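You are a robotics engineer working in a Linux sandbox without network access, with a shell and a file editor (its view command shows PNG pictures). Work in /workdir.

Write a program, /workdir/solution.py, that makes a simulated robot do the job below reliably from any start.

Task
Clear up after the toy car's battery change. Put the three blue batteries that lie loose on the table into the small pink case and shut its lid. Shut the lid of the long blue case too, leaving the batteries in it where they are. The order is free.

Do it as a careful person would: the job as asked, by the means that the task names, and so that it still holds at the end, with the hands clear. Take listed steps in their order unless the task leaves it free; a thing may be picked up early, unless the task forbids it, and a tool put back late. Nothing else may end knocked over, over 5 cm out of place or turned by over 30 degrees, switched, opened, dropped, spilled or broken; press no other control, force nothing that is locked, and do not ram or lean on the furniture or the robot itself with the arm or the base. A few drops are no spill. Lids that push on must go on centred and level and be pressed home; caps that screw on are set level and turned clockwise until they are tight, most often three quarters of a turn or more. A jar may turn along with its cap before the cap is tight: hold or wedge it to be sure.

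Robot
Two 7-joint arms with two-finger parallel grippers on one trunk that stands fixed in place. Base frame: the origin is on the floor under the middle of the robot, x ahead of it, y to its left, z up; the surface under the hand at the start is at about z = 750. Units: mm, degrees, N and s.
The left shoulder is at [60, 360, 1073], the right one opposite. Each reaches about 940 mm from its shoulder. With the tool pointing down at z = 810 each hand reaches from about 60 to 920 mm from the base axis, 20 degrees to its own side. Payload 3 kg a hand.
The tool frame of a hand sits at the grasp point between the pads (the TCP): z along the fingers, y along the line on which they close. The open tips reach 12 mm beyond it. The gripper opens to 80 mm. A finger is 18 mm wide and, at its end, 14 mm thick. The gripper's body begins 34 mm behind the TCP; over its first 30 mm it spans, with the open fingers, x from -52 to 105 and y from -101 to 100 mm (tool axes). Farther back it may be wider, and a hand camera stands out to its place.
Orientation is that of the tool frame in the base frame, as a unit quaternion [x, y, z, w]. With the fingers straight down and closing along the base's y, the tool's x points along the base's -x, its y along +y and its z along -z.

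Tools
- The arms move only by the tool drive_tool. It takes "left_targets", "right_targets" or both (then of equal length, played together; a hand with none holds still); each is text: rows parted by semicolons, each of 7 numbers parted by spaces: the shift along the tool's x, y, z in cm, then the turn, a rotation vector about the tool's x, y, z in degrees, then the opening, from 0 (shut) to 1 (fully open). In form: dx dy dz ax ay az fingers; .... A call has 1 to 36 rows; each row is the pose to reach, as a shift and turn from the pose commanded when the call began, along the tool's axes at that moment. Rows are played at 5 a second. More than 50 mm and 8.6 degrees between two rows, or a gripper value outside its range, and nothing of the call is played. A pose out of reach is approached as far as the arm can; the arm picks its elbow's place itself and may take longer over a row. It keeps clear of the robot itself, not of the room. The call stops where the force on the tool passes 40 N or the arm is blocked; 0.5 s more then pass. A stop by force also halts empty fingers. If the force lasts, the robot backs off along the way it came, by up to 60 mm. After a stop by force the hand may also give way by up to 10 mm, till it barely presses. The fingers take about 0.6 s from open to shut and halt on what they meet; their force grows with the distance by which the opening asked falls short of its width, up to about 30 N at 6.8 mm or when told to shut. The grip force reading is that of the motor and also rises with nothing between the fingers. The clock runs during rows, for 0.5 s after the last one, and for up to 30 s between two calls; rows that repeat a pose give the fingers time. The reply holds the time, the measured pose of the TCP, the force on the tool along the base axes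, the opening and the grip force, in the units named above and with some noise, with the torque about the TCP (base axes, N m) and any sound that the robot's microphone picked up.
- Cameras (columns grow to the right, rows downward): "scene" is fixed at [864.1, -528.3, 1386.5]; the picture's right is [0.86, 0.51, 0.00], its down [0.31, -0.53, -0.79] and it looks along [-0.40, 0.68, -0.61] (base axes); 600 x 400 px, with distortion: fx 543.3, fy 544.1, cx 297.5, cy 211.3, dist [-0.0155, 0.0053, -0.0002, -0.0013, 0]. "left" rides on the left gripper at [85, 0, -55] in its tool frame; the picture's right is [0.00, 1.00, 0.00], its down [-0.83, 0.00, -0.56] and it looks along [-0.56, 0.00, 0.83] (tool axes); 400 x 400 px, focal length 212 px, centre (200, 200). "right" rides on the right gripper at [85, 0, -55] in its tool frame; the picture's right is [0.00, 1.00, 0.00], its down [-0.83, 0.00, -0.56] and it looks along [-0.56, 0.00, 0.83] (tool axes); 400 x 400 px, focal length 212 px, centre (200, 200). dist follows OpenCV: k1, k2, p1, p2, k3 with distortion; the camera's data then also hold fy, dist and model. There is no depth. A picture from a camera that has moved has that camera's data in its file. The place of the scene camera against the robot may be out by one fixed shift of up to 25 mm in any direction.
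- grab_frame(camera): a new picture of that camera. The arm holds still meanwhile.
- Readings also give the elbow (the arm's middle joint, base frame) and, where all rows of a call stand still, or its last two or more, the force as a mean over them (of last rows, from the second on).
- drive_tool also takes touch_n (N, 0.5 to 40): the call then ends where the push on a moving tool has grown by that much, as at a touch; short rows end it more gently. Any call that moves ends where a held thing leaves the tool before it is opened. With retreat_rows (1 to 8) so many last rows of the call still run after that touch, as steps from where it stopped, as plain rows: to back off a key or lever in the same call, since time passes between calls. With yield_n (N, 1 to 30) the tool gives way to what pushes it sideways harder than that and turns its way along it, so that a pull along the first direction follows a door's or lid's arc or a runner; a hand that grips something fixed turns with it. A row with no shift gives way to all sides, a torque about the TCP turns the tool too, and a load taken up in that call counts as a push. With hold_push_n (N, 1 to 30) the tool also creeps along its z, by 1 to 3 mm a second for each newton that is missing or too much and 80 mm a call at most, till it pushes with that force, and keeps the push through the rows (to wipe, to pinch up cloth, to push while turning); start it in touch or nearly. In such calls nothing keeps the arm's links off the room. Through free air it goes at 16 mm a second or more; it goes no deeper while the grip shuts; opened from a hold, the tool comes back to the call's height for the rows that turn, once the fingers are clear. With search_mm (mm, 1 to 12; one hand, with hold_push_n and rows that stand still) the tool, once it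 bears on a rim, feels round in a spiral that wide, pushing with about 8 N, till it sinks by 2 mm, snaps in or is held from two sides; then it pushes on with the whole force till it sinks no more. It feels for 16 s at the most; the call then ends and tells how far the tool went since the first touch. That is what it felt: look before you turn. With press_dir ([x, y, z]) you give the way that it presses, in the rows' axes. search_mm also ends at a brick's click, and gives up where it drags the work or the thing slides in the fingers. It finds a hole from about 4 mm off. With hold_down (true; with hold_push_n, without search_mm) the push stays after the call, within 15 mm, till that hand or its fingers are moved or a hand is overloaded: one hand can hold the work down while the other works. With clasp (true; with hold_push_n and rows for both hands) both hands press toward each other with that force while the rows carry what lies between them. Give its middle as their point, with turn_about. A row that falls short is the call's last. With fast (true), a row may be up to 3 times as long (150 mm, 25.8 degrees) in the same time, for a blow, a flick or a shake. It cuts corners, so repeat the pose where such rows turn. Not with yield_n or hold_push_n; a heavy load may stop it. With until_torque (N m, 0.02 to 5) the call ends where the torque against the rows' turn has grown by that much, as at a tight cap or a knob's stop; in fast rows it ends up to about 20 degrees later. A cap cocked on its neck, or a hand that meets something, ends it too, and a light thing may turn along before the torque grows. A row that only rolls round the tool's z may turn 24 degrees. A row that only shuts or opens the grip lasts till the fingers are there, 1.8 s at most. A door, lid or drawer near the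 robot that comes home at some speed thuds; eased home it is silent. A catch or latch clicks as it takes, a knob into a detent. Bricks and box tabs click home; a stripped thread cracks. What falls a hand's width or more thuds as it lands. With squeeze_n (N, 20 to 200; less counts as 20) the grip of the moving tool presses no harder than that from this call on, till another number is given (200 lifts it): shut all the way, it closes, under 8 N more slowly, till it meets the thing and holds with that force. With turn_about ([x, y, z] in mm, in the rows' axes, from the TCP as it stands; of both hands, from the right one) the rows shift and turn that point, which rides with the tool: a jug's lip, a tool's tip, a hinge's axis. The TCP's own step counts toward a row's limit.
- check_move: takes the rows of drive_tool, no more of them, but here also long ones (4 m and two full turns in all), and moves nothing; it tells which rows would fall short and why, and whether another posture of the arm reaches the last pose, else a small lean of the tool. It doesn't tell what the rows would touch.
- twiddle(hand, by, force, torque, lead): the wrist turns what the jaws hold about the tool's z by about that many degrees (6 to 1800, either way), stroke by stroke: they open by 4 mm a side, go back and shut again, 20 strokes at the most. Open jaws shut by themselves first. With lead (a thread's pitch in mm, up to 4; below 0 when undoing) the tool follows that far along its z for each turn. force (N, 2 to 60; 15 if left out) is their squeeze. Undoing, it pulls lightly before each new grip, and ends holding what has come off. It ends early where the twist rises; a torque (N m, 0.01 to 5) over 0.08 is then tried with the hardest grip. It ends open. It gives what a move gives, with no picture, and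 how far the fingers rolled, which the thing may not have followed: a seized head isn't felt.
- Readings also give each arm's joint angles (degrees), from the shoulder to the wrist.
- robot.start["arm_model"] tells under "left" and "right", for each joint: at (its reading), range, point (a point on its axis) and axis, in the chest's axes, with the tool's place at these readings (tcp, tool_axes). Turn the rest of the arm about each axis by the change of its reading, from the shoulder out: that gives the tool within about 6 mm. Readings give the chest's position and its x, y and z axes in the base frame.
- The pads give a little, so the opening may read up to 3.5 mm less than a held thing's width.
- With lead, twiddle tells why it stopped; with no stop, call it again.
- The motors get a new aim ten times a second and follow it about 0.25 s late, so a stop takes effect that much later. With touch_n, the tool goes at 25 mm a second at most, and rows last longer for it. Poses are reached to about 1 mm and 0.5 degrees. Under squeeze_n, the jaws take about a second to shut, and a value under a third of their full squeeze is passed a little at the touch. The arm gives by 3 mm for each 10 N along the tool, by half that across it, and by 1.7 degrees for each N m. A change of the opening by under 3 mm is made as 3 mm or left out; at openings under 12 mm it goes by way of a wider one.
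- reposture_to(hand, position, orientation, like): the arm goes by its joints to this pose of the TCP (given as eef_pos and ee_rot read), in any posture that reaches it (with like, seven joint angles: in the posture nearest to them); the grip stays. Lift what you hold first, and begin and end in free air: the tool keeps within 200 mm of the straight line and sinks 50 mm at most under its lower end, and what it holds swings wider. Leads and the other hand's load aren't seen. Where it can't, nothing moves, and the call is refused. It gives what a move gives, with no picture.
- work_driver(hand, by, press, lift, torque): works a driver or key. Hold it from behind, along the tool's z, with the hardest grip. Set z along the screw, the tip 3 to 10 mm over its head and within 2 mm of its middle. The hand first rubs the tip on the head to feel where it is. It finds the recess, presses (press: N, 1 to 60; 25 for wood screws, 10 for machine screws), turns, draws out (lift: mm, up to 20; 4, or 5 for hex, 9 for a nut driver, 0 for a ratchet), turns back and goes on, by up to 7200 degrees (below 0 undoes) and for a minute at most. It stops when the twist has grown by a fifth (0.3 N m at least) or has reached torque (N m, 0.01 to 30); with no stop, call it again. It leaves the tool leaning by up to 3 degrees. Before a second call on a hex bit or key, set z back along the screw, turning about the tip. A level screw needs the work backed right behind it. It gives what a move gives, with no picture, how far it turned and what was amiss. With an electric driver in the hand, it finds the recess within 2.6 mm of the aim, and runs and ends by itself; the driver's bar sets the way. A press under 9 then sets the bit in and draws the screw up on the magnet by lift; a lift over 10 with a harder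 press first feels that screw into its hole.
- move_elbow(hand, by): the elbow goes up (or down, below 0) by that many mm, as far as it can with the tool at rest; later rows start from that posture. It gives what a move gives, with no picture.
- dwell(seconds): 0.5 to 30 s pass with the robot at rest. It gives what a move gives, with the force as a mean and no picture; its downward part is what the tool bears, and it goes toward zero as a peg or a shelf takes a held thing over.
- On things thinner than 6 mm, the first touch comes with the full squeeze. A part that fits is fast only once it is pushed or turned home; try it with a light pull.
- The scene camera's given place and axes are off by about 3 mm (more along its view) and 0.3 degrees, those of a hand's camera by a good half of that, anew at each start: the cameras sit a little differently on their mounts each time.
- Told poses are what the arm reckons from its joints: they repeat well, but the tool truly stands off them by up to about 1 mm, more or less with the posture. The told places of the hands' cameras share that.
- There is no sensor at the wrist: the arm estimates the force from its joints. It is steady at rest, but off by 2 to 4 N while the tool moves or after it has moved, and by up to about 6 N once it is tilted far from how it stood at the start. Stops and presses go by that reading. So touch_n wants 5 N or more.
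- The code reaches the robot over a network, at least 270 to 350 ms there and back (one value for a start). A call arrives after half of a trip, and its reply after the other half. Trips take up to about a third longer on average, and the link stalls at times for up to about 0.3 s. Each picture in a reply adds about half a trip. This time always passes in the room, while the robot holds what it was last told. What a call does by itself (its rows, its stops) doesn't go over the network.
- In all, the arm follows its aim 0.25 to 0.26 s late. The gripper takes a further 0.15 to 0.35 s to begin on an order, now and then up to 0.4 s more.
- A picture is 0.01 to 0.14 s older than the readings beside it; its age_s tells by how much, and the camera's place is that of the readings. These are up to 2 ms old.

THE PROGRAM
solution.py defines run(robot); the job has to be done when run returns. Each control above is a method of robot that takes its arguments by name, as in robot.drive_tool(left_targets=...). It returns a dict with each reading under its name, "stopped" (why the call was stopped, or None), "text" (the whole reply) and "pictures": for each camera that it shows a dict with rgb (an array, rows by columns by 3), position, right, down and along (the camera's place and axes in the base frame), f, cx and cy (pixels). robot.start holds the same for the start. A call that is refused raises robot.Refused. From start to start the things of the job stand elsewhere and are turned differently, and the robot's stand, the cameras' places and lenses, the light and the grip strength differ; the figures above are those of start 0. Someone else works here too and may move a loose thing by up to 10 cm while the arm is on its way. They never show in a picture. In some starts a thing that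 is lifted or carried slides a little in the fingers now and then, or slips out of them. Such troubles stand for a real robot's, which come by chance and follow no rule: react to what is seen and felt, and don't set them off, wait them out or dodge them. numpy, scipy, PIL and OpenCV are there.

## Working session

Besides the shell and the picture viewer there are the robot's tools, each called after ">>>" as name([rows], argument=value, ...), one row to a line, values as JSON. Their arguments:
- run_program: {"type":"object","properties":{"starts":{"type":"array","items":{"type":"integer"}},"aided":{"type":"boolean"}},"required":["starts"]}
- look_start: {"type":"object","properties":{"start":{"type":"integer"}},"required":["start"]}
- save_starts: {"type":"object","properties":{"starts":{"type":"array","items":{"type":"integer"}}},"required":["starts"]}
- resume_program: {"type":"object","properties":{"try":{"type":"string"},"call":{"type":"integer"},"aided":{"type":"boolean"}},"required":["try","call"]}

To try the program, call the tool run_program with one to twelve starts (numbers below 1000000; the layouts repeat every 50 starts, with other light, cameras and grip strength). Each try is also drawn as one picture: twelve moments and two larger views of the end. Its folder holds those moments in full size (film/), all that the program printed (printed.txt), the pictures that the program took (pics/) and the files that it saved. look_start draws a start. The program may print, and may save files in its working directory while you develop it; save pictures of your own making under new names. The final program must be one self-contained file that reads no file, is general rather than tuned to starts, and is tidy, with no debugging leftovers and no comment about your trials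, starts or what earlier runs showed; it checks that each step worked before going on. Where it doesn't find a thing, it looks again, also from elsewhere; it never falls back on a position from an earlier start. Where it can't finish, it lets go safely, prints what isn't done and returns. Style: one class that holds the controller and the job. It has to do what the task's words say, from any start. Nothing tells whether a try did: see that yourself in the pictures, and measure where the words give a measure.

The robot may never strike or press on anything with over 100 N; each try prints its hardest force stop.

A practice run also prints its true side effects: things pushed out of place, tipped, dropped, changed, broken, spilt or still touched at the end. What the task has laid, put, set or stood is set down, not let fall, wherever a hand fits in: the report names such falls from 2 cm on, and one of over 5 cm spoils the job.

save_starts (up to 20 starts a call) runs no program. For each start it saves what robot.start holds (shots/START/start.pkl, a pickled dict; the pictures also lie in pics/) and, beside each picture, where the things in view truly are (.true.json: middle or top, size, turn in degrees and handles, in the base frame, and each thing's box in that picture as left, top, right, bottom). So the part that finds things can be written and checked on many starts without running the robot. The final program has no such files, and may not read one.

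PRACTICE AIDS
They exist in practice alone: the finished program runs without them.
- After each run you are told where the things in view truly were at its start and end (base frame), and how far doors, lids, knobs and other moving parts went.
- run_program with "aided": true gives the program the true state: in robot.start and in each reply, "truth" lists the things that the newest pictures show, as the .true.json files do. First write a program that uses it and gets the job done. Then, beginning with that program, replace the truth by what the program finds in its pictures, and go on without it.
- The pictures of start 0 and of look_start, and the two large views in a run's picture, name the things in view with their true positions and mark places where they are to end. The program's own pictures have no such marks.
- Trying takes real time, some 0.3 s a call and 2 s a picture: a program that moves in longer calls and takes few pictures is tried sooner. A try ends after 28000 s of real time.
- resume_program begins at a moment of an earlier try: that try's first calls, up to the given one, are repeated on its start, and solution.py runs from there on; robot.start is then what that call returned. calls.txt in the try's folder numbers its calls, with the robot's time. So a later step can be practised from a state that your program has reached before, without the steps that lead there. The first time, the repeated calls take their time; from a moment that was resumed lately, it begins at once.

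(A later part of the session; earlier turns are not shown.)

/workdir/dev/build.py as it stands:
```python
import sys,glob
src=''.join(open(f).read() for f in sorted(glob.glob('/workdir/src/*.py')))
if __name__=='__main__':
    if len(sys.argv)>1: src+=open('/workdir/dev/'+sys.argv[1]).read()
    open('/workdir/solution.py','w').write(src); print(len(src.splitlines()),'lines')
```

```bash
cd /workdir; for s in 49 99; do awk '/== pick up battery 3/{f=1} /== put down battery 3/{if(f)exit} f' runs/028_start$s/log.txt | grep -E 'PLAN|drive|loose' | sed 's/packed.*true/ true/' | cut -c1-150 | tail -6; echo; done; cd dev; python build.py; cd ..; awk 'length>120{print FNR": "length}' solution.py; cp solution.py dev/solution_v3.py; md5sum solution.py
```

```text
    loose [906.7  63.8  55.4]  true [907  65 757  55   0] [ 725 -162  761  166   23] [ 738 -131  761  160   52]
#65 drive l 163.7 [902.0, 66.8, 830.8] [145.  50.  -0.] F [-1.8, 0.0, 0.7] w 67.8 J [   0   81   35   52  -26    8 -197]  
    loose [906.7  63.9  55.1]  true [907  65 757  55   0] [ 725 -162  761  166   23] [ 738 -131  761  160   52]
#67 drive l 168.6 [901.8, 67.0, 767.3] [146.  50.  -0.] F [-4.0, -0.3, 0.2] w 67.8 J [   6   95   39   33  -24   12 -206]  
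#68 drive l 170.9 [902.8, 67.5, 767.2] [146.  50.  -0.] F [-3.7, -0.8, -1.4] w 49.2 J [   7   96   40   30  -23   13 -207]  
#69 drive l 174.0 [902.0, 66.4, 939.0] [145.  50.   0.] F [-2.2, 1.4, -0.7] w 49.2 J [  -7   71   43   60  -44   14 -182]  

    loose [906.3  64.4  55.6]  true [907  65 757  55   0] [ 720 -166  761  166   23] [ 726 -125  761  175   93]
#64 drive l 160.9 [901.2, 68.1, 832.1] [146.  50.  -0.] F [0.5, -1.7, 1.8] w 68.2 J [   1   80   32   53  -24    6 -197]  
    loose [906.2  63.9  54.4]  true [907  65 757  55   0] [ 720 -166  761  166   23] [ 726 -125  761  175   93]
#66 drive l 165.7 [901.6, 66.7, 766.0] [144.  50.  -0.] F [0.3, 0.3, -0.4] w 68.2 J [   6   96   40   32  -22   13 -210]  
#67 drive l 167.8 [901.8, 66.9, 766.1] [144.  50.  -0.] F [0.2, 0.1, -0.2] w 49.3 J [   6   96   40   32  -22   13 -210]  
#68 drive l 170.9 [901.6, 67.2, 937.3] [144.  50.   0.] F [1.8, -0.1, 0.5] w 48.0 J [  -8   71   44   61  -42   14 -186]  

1301 lines
6d722f25738d5accfac07768572ac7b2  solution.py
```

>>> run_program(starts=[349,306,340,332,308,314,326,303,324,312])

```text
start 349: the program ran to its end; ended at 295 s after 108 calls; force stops 0; side effects: none; picture: runs/029_start349/film.png
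truly, at the start (base frame, mm): toy car battery middle [907.0, 65.0, 757.0], turned 55.0 degrees; pink case top [724.0, -171.0, 754.0], turned -95.0 degrees; toy car battery middle [772.0, 199.0, 757.0], turned -136.0 degrees; toy car battery middle [653.0, 108.0, 757.0], turned -88.0 degrees; pink case lid middle [774.0, -175.0, 818.0], turned to 90.0 degrees (shut 0.0, open 95.0); blue case lid middle [663.0, -300.0, 808.0], turned to 90.0 degrees (shut 0.0, open 95.0); blue case middle [620.0, -300.0, 760.0], turned -90.0 degrees; new battery middle [600.0, -234.0, 761.0], turned -88.0 degrees; plush bee middle [817.0, 317.0, 778.0]; new battery middle [616.0, -236.0, 761.0], turned -91.0 degrees; new battery middle [633.0, -242.0, 761.0], turned 94.0 degrees; reverse button middle [746.0, 434.0, 777.0], slid to -0.0 (shut 0.0, open 2.0); remote control middle [712.0, 440.0, 763.0], turned -86.0 degrees; forward button middle [745.0, 451.0, 777.0], slid to -0.0 (shut 0.0, open 2.0); pink case middle [724.0, -171.0, 761.0], turned -95.0 degrees; plastic pot plant middle [714.0, 534.0, 823.0], turned -90.0 degrees
truly, at the end (base frame, mm): toy car battery middle [716.0, -198.0, 761.0], turned 167.0 degrees; pink case top [725.0, -170.0, 754.0], turned -95.0 degrees; toy car battery middle [728.0, -140.0, 761.0], turned 171.0 degrees; toy car battery middle [728.0, -126.0, 761.0], turned 171.0 degrees; pink case lid middle [724.0, -170.0, 777.0], turned to -0.0 degrees (shut 0.0, open 95.0); blue case lid middle [620.0, -300.0, 775.0], turned to -0.0 degrees (shut 0.0, open 95.0)
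truly, parts that move: pink case lid turns from 0 (shut) to 95 (open) degrees: 90 at the start, -0 to 90.1 on the way, -0 at the end; blue case lid turns from 0 (shut) to 95 (open) degrees: 90 at the start, -0 to 90 on the way, -0 at the end; reverse button slides from 0 (shut) to 2 (open) mm: -0 at the start, -0 to -0 on the way, -0 at the end; forward button slides from 0 (shut) to 2 (open) mm: -0 at the start, -0 to -0 on the way, -0 at the end; front wheel pair turns from 0 (shut) to 360 (open) degrees: -0 at the start, -0 to -0 on the way, -0 at the end; rear wheel pair turns from 0 (shut) to 360 (open) degrees: -0 at the start, -0 to -0 on the way, -0 at the end; clear case lid turns from 0 (shut) to 95 (open) degrees: -0 at the start, -0 to -0 on the way, -0 at the end; test button slides from 0 (shut) to 3 (open) mm: -0 at the start, -0 to -0 on the way, -0 at the end
Done: batteries packed, both lids shut.

start 306: the program ran to its end; ended at 302 s after 109 calls; force stops 0; side effects: none; picture: runs/029_start306/film.png
truly, at the start (base frame, mm): toy car battery middle [808.0, 203.0, 757.0], turned 37.0 degrees; pink case top [738.0, 94.0, 754.0], turned -171.0 degrees; toy car battery middle [937.0, 217.0, 757.0], turned -65.0 degrees; toy car battery middle [545.0, 41.0, 757.0], turned -81.0 degrees; pink case lid middle [746.0, 45.0, 818.0], turned to 90.0 degrees (shut 0.0, open 95.0); blue case lid middle [713.0, -200.0, 808.0], turned to 90.0 degrees (shut 0.0, open 95.0); blue case middle [670.0, -200.0, 760.0], turned -90.0 degrees; new battery middle [650.0, -134.0, 761.0], turned -88.0 degrees; new battery middle [666.0, -136.0, 761.0], turned -91.0 degrees; new battery middle [683.0, -142.0, 761.0], turned 94.0 degrees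; rear wheel pair middle [895.0, -270.0, 764.0], turned to -0.0 degrees (shut 0.0, open 360.0); radio car middle [950.0, -270.0, 778.0], turned -90.0 degrees; notebook middle [780.0, -530.0, 756.0], turned -6.0 degrees
truly, at the end (base frame, mm): toy car battery middle [745.0, 97.0, 761.0], turned -81.0 degrees; pink case top [739.0, 94.0, 754.0], turned -171.0 degrees; toy car battery middle [713.0, 92.0, 761.0], turned 99.0 degrees; toy car battery middle [783.0, 103.0, 761.0], turned -82.0 degrees; pink case lid middle [739.0, 95.0, 777.0], turned to -0.0 degrees (shut 0.0, open 95.0); blue case lid middle [670.0, -200.0, 775.0], turned to -0.0 degrees (shut 0.0, open 95.0)
truly, parts that move: pink case lid turns from 0 (shut) to 95 (open) degrees: 90 at the start, -0 to 90 on the way, -0 at the end; blue case lid turns from 0 (shut) to 95 (open) degrees: 90 at the start, -0 to 90 on the way, -0 at the end; rear wheel pair turns from 0 (shut) to 360 (open) degrees: -0 at the start, -0 to -0 on the way, -0 at the end; reverse button slides from 0 (shut) to 2 (open) mm: -0 at the start, -0 to -0 on the way, -0 at the end; front wheel pair turns from 0 (shut) to 360 (open) degrees: -0 at the start, -0 to -0 on the way, -0 at the end; test button slides from 0 (shut) to 3 (open) mm: -0 at the start, -0 to -0 on the way, -0 at the end; forward button slides from 0 (shut) to 2 (open) mm: -0 at the start, -0 to -0 on the way, -0 at the end; clear case lid turns from 0 (shut) to 95 (open) degrees: -0 at the start, -0 to -0 on the way, -0 at the end
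Done: batteries packed, both lids shut.

start 340: the program ran to its end; ended at 304 s after 109 calls; force stops 0; side effects: none; picture: runs/029_start340/film.png
truly, at the start (base frame, mm): toy car battery middle [879.0, 131.0, 757.0], turned 37.0 degrees; pink case top [876.0, -87.0, 754.0], turned 85.0 degrees; toy car battery middle [734.0, 82.0, 757.0], turned 53.0 degrees; toy car battery middle [753.0, 226.0, 757.0], turned -171.0 degrees; pink case lid middle [826.0, -82.0, 818.0], turned to 90.0 degrees (shut 0.0, open 95.0); blue case lid middle [713.0, -250.0, 808.0], turned to 90.0 degrees (shut 0.0, open 95.0); blue case middle [670.0, -250.0, 760.0], turned -90.0 degrees; new battery middle [650.0, -184.0, 761.0], turned -88.0 degrees; new battery middle [666.0, -186.0, 761.0], turned -91.0 degrees; new battery middle [683.0, -192.0, 761.0], turned 94.0 degrees; rear wheel pair middle [944.0, -359.0, 764.0], turned to -0.0 degrees (shut 0.0, open 360.0); pink case middle [876.0, -87.0, 761.0], turned 85.0 degrees; notebook middle [780.0, -580.0, 756.0], turned -6.0 degrees
truly, at the end (base frame, mm): toy car battery middle [865.0, -109.0, 761.0], turned 163.0 degrees; pink case top [875.0, -83.0, 754.0], turned 75.0 degrees; toy car battery middle [880.0, -38.0, 761.0], turned 166.0 degrees; toy car battery middle [878.0, -77.0, 761.0], turned 165.0 degrees; pink case lid middle [876.0, -83.0, 777.0], turned to -0.0 degrees (shut 0.0, open 95.0); blue case lid middle [670.0, -250.0, 775.0], turned to -0.0 degrees (shut 0.0, open 95.0)
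truly, parts that move: pink case lid turns from 0 (shut) to 95 (open) degrees: 90 at the start, -0 to 96.1 on the way, -0 at the end; blue case lid turns from 0 (shut) to 95 (open) degrees: 90 at the start, -0 to 90 on the way, -0 at the end; rear wheel pair turns from 0 (shut) to 360 (open) degrees: -0 at the start, -0 to -0 on the way, -0 at the end; forward button slides from 0 (shut) to 2 (open) mm: -0 at the start, -0 to -0 on the way, -0 at the end; front wheel pair turns from 0 (shut) to 360 (open) degrees: -0 at the start, -0 to -0 on the way, -0 at the end; test button slides from 0 (shut) to 3 (open) mm: -0 at the start, -0 to -0 on the way, -0 at the end; clear case lid turns from 0 (shut) to 95 (open) degrees: -0 at the start, -0 to -0 on the way, -0 at the end
Done: batteries packed, both lids shut.

start 332: the program ran to its end; ended at 285 s after 108 calls; force stops 0; side effects: none; picture: runs/029_start332/film.png
truly, at the start (base frame, mm): toy car battery middle [563.0, 272.0, 757.0], turned 79.0 degrees; pink case top [881.0, -93.0, 754.0], turned -4.0 degrees; toy car battery middle [525.0, 188.0, 757.0], turned -91.0 degrees; toy car battery middle [616.0, 56.0, 757.0], turned -40.0 degrees; pink case lid middle [885.0, -43.0, 818.0], turned to 90.0 degrees (shut 0.0, open 95.0); blue case lid middle [663.0, -250.0, 808.0], turned to 90.0 degrees (shut 0.0, open 95.0); blue case middle [620.0, -250.0, 760.0], turned -90.0 degrees; new battery middle [600.0, -184.0, 761.0], turned -88.0 degrees; new battery middle [616.0, -186.0, 761.0], turned -91.0 degrees; new battery middle [633.0, -192.0, 761.0], turned 94.0 degrees
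truly, at the end (base frame, mm): toy car battery middle [867.0, -92.0, 761.0], turned 87.0 degrees; pink case top [882.0, -93.0, 754.0], turned -4.0 degrees; toy car battery middle [928.0, -99.0, 761.0], turned -94.0 degrees; toy car battery middle [912.0, -99.0, 761.0], turned 86.0 degrees; pink case lid middle [882.0, -95.0, 777.0], turned to -0.0 degrees (shut 0.0, open 95.0); blue case lid middle [619.0, -250.0, 775.0], turned to -0.0 degrees (shut 0.0, open 95.0)
truly, parts that move: pink case lid turns from 0 (shut) to 95 (open) degrees: 90 at the start, -0 to 94.1 on the way, -0 at the end; blue case lid turns from 0 (shut) to 95 (open) degrees: 90 at the start, -0 to 90 on the way, -0 at the end; reverse button slides from 0 (shut) to 2 (open) mm: -0 at the start, -0 to -0 on the way, -0 at the end; front wheel pair turns from 0 (shut) to 360 (open) degrees: -0 at the start, -0 to -0 on the way, -0 at the end; test button slides from 0 (shut) to 3 (open) mm: -0 at the start, -0 to -0 on the way, -0 at the end; rear wheel pair turns from 0 (shut) to 360 (open) degrees: -0 at the start, -0 to -0 on the way, -0 at the end
Done: batteries packed, both lids shut.

start 308: the program ran to its end; ended at 369 s after 131 calls; force stops 0; side effects: none; picture: runs/029_start308/film.png
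truly, at the start (base frame, mm): toy car battery middle [650.0, -68.0, 757.0], turned 1.0 degrees; pink case top [857.0, 67.0, 754.0], turned 12.0 degrees; toy car battery middle [868.0, 179.0, 757.0], turned 66.0 degrees; toy car battery middle [520.0, 186.0, 757.0], turned -38.0 degrees; pink case lid middle [847.0, 116.0, 818.0], turned to 90.0 degrees (shut 0.0, open 95.0); blue case lid middle [663.0, -300.0, 808.0], turned to 90.0 degrees (shut 0.0, open 95.0); new battery middle [600.0, -234.0, 761.0], turned -88.0 degrees; new battery middle [616.0, -236.0, 761.0], turned -91.0 degrees; new battery middle [633.0, -242.0, 761.0], turned 94.0 degrees; blue case middle [620.0, -300.0, 760.0], turned -90.0 degrees; remote control middle [712.0, 440.0, 763.0], turned -86.0 degrees; plush bee middle [817.0, 317.0, 778.0]; plastic pot plant middle [714.0, 534.0, 823.0], turned -90.0 degrees
truly, at the end (base frame, mm): toy car battery middle [902.0, 57.0, 761.0], turned -87.0 degrees; pink case top [856.0, 58.0, 754.0], turned 3.0 degrees; toy car battery middle [841.0, 56.0, 761.0], turned 93.0 degrees; toy car battery middle [871.0, 58.0, 761.0], turned 94.0 degrees; pink case lid middle [856.0, 57.0, 777.0], turned to -0.0 degrees (shut 0.0, open 95.0); blue case lid middle [619.0, -300.0, 775.0], turned to -0.0 degrees (shut 0.0, open 95.0)
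truly, parts that move: pink case lid turns from 0 (shut) to 95 (open) degrees: 90 at the start, -0 to 96.7 on the way, -0 at the end; blue case lid turns from 0 (shut) to 95 (open) degrees: 90 at the start, -0 to 90 on the way, -0 at the end; reverse button slides from 0 (shut) to 2 (open) mm: -0 at the start, -0 to -0 on the way, -0 at the end; forward button slides from 0 (shut) to 2 (open) mm: -0 at the start, -0 to -0 on the way, -0 at the end; front wheel pair turns from 0 (shut) to 360 (open) degrees: -0 at the start, -0 to -0 on the way, -0 at the end; rear wheel pair turns from 0 (shut) to 360 (open) degrees: -0 at the start, -0 to -0 on the way, -0 at the end; test button slides from 0 (shut) to 3 (open) mm: -0 at the start, -0 to -0 on the way, -0 at the end; clear case lid turns from 0 (shut) to 95 (open) degrees: -0 at the start, -0 to -0 on the way, -0 at the end
Done: batteries packed, both lids shut.

start 314: the program ran to its end; ended at 358 s after 107 calls; force stops 0; side effects: none; picture: runs/029_start314/film.png
truly, at the start (base frame, mm): toy car battery middle [763.0, 135.0, 757.0], turned 18.0 degrees; pink case top [749.0, 26.0, 754.0], turned 56.0 degrees; toy car battery middle [734.0, 234.0, 757.0], turned -7.0 degrees; toy car battery middle [520.0, 274.0, 757.0], turned 94.0 degrees; pink case lid middle [707.0, 54.0, 818.0], turned to 90.0 degrees (shut 0.0, open 95.0); blue case lid middle [663.0, -250.0, 808.0], turned to 90.0 degrees (shut 0.0, open 95.0); new battery middle [633.0, -192.0, 761.0], turned 94.0 degrees; new battery middle [616.0, -186.0, 761.0], turned -91.0 degrees; new battery middle [600.0, -184.0, 761.0], turned -88.0 degrees; blue case middle [620.0, -250.0, 760.0], turned -90.0 degrees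; pink case middle [749.0, 26.0, 761.0], turned 56.0 degrees; plush bee middle [817.0, 367.0, 778.0]; radio car middle [836.0, -320.0, 778.0], turned -90.0 degrees; reverse button middle [747.0, 483.0, 777.0], slid to -0.0 (shut 0.0, open 2.0); remote control middle [712.0, 490.0, 763.0], turned -86.0 degrees; forward button middle [746.0, 500.0, 777.0], slid to -0.0 (shut 0.0, open 2.0)
truly, at the end (base frame, mm): toy car battery middle [742.0, 8.0, 761.0], turned 150.0 degrees; pink case top [752.0, 30.0, 754.0], turned 57.0 degrees; toy car battery middle [760.0, 29.0, 761.0], turned -32.0 degrees; toy car battery middle [768.0, 51.0, 761.0], turned 147.0 degrees; pink case lid middle [753.0, 29.0, 777.0], turned to -0.0 degrees (shut 0.0, open 95.0); blue case lid middle [619.0, -250.0, 775.0], turned to -0.0 degrees (shut 0.0, open 95.0)
truly, parts that move: pink case lid turns from 0 (shut) to 95 (open) degrees: 90 at the start, -0 to 90.1 on the way, -0 at the end; blue case lid turns from 0 (shut) to 95 (open) degrees: 90 at the start, -0 to 90 on the way, -0 at the end; reverse button slides from 0 (shut) to 2 (open) mm: -0 at the start, -0 to -0 on the way, -0 at the end; forward button slides from 0 (shut) to 2 (open) mm: -0 at the start, -0 to -0 on the way, -0 at the end; rear wheel pair turns from 0 (shut) to 360 (open) degrees: -0 at the start, -0 to -0 on the way, -0 at the end; test button slides from 0 (shut) to 3 (open) mm: -0 at the start, -0 to -0 on the way, -0 at the end; clear case lid turns from 0 (shut) to 95 (open) degrees: -0 at the start, -0 to -0 on the way, -0 at the end; front wheel pair turns from 0 (shut) to 360 (open) degrees: -0 at the start, -0 to -0 on the way, -0 at the end
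Done: batteries packed, both lids shut.

start 326: the program ran to its end; ended at 353 s after 127 calls; force stops 0; side effects: none; picture: runs/029_start326/film.png
truly, at the start (base frame, mm): toy car battery middle [861.0, 47.0, 757.0], turned 159.0 degrees; pink case top [745.0, -210.0, 754.0], turned 155.0 degrees; toy car battery middle [710.0, -85.0, 757.0], turned -61.0 degrees; toy car battery middle [770.0, 170.0, 757.0], turned -137.0 degrees; pink case lid middle [724.0, -255.0, 818.0], turned to 90.0 degrees (shut 0.0, open 95.0); blue case lid middle [663.0, -300.0, 808.0], turned to 90.0 degrees (shut 0.0, open 95.0); blue case middle [620.0, -300.0, 760.0], turned -90.0 degrees; new battery middle [600.0, -234.0, 761.0], turned -88.0 degrees; new battery middle [616.0, -236.0, 761.0], turned -91.0 degrees; new battery middle [633.0, -242.0, 761.0], turned 94.0 degrees; plush bee middle [817.0, 317.0, 778.0]; pink case middle [745.0, -210.0, 761.0], turned 155.0 degrees; reverse button middle [746.0, 434.0, 777.0], slid to -0.0 (shut 0.0, open 2.0); remote control middle [712.0, 440.0, 763.0], turned -86.0 degrees; forward button middle [745.0, 451.0, 777.0], slid to -0.0 (shut 0.0, open 2.0); notebook middle [730.0, -630.0, 756.0], turned -6.0 degrees
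truly, at the end (base frame, mm): toy car battery middle [724.0, -198.0, 761.0], turned 49.0 degrees; pink case top [746.0, -209.0, 754.0], turned 155.0 degrees; toy car battery middle [783.0, -222.0, 761.0], turned -111.0 degrees; toy car battery middle [756.0, -215.0, 761.0], turned -135.0 degrees; pink case lid middle [747.0, -208.0, 777.0], turned to -0.0 degrees (shut 0.0, open 95.0); blue case lid middle [619.0, -300.0, 775.0], turned to -0.0 degrees (shut 0.0, open 95.0)
truly, parts that move: pink case lid turns from 0 (shut) to 95 (open) degrees: 90 at the start, -0 to 90 on the way, -0 at the end; blue case lid turns from 0 (shut) to 95 (open) degrees: 90 at the start, -0 to 90 on the way, -0 at the end; reverse button slides from 0 (shut) to 2 (open) mm: -0 at the start, -0 to -0 on the way, -0 at the end; forward button slides from 0 (shut) to 2 (open) mm: -0 at the start, -0 to -0 on the way, -0 at the end; front wheel pair turns from 0 (shut) to 360 (open) degrees: -0 at the start, -0 to -0 on the way, -0 at the end; rear wheel pair turns from 0 (shut) to 360 (open) degrees: -0 at the start, -0 to -0 on the way, -0 at the end; test button slides from 0 (shut) to 3 (open) mm: -0 at the start, -0 to -0 on the way, -0 at the end; clear case lid turns from 0 (shut) to 95 (open) degrees: -0 at the start, -0 to -0 on the way, -0 at the end
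Done: batteries packed, both lids shut.

start 303: the program ran to its end; ended at 290 s after 109 calls; force stops 0; side effects: none; picture: runs/029_start303/film.png
truly, at the start (base frame, mm): toy car battery middle [533.0, 10.0, 757.0], turned -26.0 degrees; pink case top [706.0, 100.0, 754.0], turned 11.0 degrees; toy car battery middle [672.0, 224.0, 757.0], turned 10.0 degrees; toy car battery middle [580.0, 164.0, 757.0], turned -21.0 degrees; pink case lid middle [697.0, 149.0, 818.0], turned to 90.0 degrees (shut 0.0, open 95.0); blue case lid middle [713.0, -250.0, 808.0], turned to 90.0 degrees (shut 0.0, open 95.0); new battery middle [650.0, -184.0, 761.0], turned -88.0 degrees; new battery middle [666.0, -186.0, 761.0], turned -91.0 degrees; new battery middle [683.0, -192.0, 761.0], turned 94.0 degrees; blue case middle [670.0, -250.0, 760.0], turned -90.0 degrees; pink case middle [706.0, 100.0, 761.0], turned 11.0 degrees; remote control middle [762.0, 490.0, 763.0], turned -86.0 degrees; plush bee middle [867.0, 367.0, 778.0]
truly, at the end (base frame, mm): toy car battery middle [752.0, 107.0, 761.0], turned -79.0 degrees; pink case top [707.0, 100.0, 754.0], turned 11.0 degrees; toy car battery middle [683.0, 94.0, 761.0], turned 101.0 degrees; toy car battery middle [736.0, 104.0, 761.0], turned 101.0 degrees; pink case lid middle [707.0, 99.0, 777.0], turned to -0.0 degrees (shut 0.0, open 95.0); blue case lid middle [670.0, -250.0, 775.0], turned to -0.0 degrees (shut 0.0, open 95.0)
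truly, parts that move: pink case lid turns from 0 (shut) to 95 (open) degrees: 90 at the start, -0 to 90 on the way, -0 at the end; blue case lid turns from 0 (shut) to 95 (open) degrees: 90 at the start, -0 to 90 on the way, -0 at the end; front wheel pair turns from 0 (shut) to 360 (open) degrees: -0 at the start, -0 to -0 on the way, -0 at the end; rear wheel pair turns from 0 (shut) to 360 (open) degrees: -0 at the start, -0 to -0 on the way, -0 at the end; test button slides from 0 (shut) to 3 (open) mm: -0 at the start, -0 to -0 on the way, -0 at the end
Done: batteries packed, both lids shut.

start 324: the program ran to its end; ended at 320 s after 115 calls; force stops 0; side effects: none; picture: runs/029_start324/film.png
truly, at the start (base frame, mm): toy car battery middle [500.0, 143.0, 757.0], turned 73.0 degrees; pink case top [815.0, 61.0, 754.0], turned 65.0 degrees; toy car battery middle [565.0, 149.0, 757.0], turned -104.0 degrees; toy car battery middle [628.0, 340.0, 757.0], turned -1.0 degrees; pink case lid middle [770.0, 82.0, 818.0], turned to 90.0 degrees (shut 0.0, open 95.0); blue case lid middle [613.0, -200.0, 808.0], turned to 90.0 degrees (shut 0.0, open 95.0); blue case middle [570.0, -200.0, 760.0], turned -90.0 degrees; new battery middle [583.0, -142.0, 761.0], turned 94.0 degrees; new battery middle [550.0, -134.0, 761.0], turned -88.0 degrees; new battery middle [566.0, -136.0, 761.0], turned -91.0 degrees; rear wheel pair middle [844.0, -305.0, 764.0], turned to -0.0 degrees (shut 0.0, open 360.0); notebook middle [680.0, -530.0, 756.0], turned -6.0 degrees
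truly, at the end (base frame, mm): toy car battery middle [805.0, 47.0, 761.0], turned -25.0 degrees; pink case top [823.0, 87.0, 754.0], turned 68.0 degrees; toy car battery middle [834.0, 100.0, 761.0], turned -21.0 degrees; toy car battery middle [838.0, 130.0, 761.0], turned -21.0 degrees; pink case lid middle [824.0, 87.0, 777.0], turned to -0.0 degrees (shut 0.0, open 95.0); blue case lid middle [569.0, -200.0, 775.0], turned to -0.0 degrees (shut 0.0, open 95.0)
truly, parts that move: pink case lid turns from 0 (shut) to 95 (open) degrees: 90 at the start, -0 to 97.3 on the way, -0 at the end; blue case lid turns from 0 (shut) to 95 (open) degrees: 90 at the start, -0 to 90 on the way, -0 at the end; rear wheel pair turns from 0 (shut) to 360 (open) degrees: -0 at the start, -0 to -0 on the way, -0 at the end; reverse button slides from 0 (shut) to 2 (open) mm: -0 at the start, -0 to -0 on the way, -0 at the end; forward button slides from 0 (shut) to 2 (open) mm: -0 at the start, -0 to -0 on the way, -0 at the end; front wheel pair turns from 0 (shut) to 360 (open) degrees: -0 at the start, -0 to -0 on the way, -0 at the end; clear case lid turns from 0 (shut) to 95 (open) degrees: -0 at the start, -0 to -0 on the way, -0 at the end
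Done: batteries packed, both lids shut.

start 312: the program ran to its end; ended at 228 s after 88 calls; force stops 0; side effects: none; picture: runs/029_start312/film.png
truly, at the start (base frame, mm): toy car battery middle [778.0, 230.0, 757.0], turned 136.0 degrees; pink case top [648.0, 3.0, 754.0], turned 157.0 degrees; toy car battery middle [704.0, 146.0, 757.0], turned 70.0 degrees; toy car battery middle [502.0, 194.0, 757.0], turned 11.0 degrees; pink case lid middle [629.0, -43.0, 818.0], turned to 90.0 degrees (shut 0.0, open 95.0); blue case lid middle [513.0, -200.0, 808.0], turned to 90.0 degrees (shut 0.0, open 95.0); rear wheel pair middle [792.0, -270.0, 764.0], turned to -0.0 degrees (shut 0.0, open 360.0); blue case middle [470.0, -200.0, 760.0], turned -90.0 degrees; new battery middle [483.0, -142.0, 761.0], turned 94.0 degrees; new battery middle [466.0, -136.0, 761.0], turned -91.0 degrees; plush bee middle [667.0, 417.0, 778.0]; radio car middle [847.0, -270.0, 778.0], turned -90.0 degrees; new battery middle [450.0, -134.0, 761.0], turned -88.0 degrees; pink case middle [648.0, 3.0, 761.0], turned 157.0 degrees; test button middle [798.0, -448.0, 773.0], slid to -0.0 (shut 0.0, open 3.0); reverse button middle [597.0, 534.0, 777.0], slid to -0.0 (shut 0.0, open 2.0)
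truly, at the end (base frame, mm): toy car battery middle [672.0, -9.0, 761.0], turned 60.0 degrees; pink case top [649.0, 2.0, 754.0], turned 157.0 degrees; toy car battery middle [627.0, 10.0, 761.0], turned 67.0 degrees; toy car battery middle [690.0, -11.0, 761.0], turned 66.0 degrees; pink case lid middle [649.0, 3.0, 777.0], turned to -0.0 degrees (shut 0.0, open 95.0); blue case lid middle [470.0, -200.0, 775.0], turned to -0.0 degrees (shut 0.0, open 95.0); notebook middle [580.0, -530.0, 756.0], turned -6.0 degrees; plush bee middle [667.0, 417.0, 778.0]
truly, parts that move: pink case lid turns from 0 (shut) to 95 (open) degrees: 90 at the start, -0 to 90 on the way, -0 at the end; blue case lid turns from 0 (shut) to 95 (open) degrees: 90 at the start, -0 to 90 on the way, -0 at the end; rear wheel pair turns from 0 (shut) to 360 (open) degrees: -0 at the start, -0 to -0 on the way, -0 at the end; test button slides from 0 (shut) to 3 (open) mm: -0 at the start, -0 to -0 on the way, -0 at the end; reverse button slides from 0 (shut) to 2 (open) mm: -0 at the start, -0 to -0 on the way, -0 at the end; forward button slides from 0 (shut) to 2 (open) mm: -0 at the start, -0 to -0 on the way, -0 at the end; clear case lid turns from 0 (shut) to 95 (open) degrees: -0 at the start, -0 to -0 on the way, -0 at the end; front wheel pair turns from 0 (shut) to 360 (open) degrees: -0 at the start, -0 to -0 on the way, -0 at the end
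Done: batteries packed, both lids shut.
```

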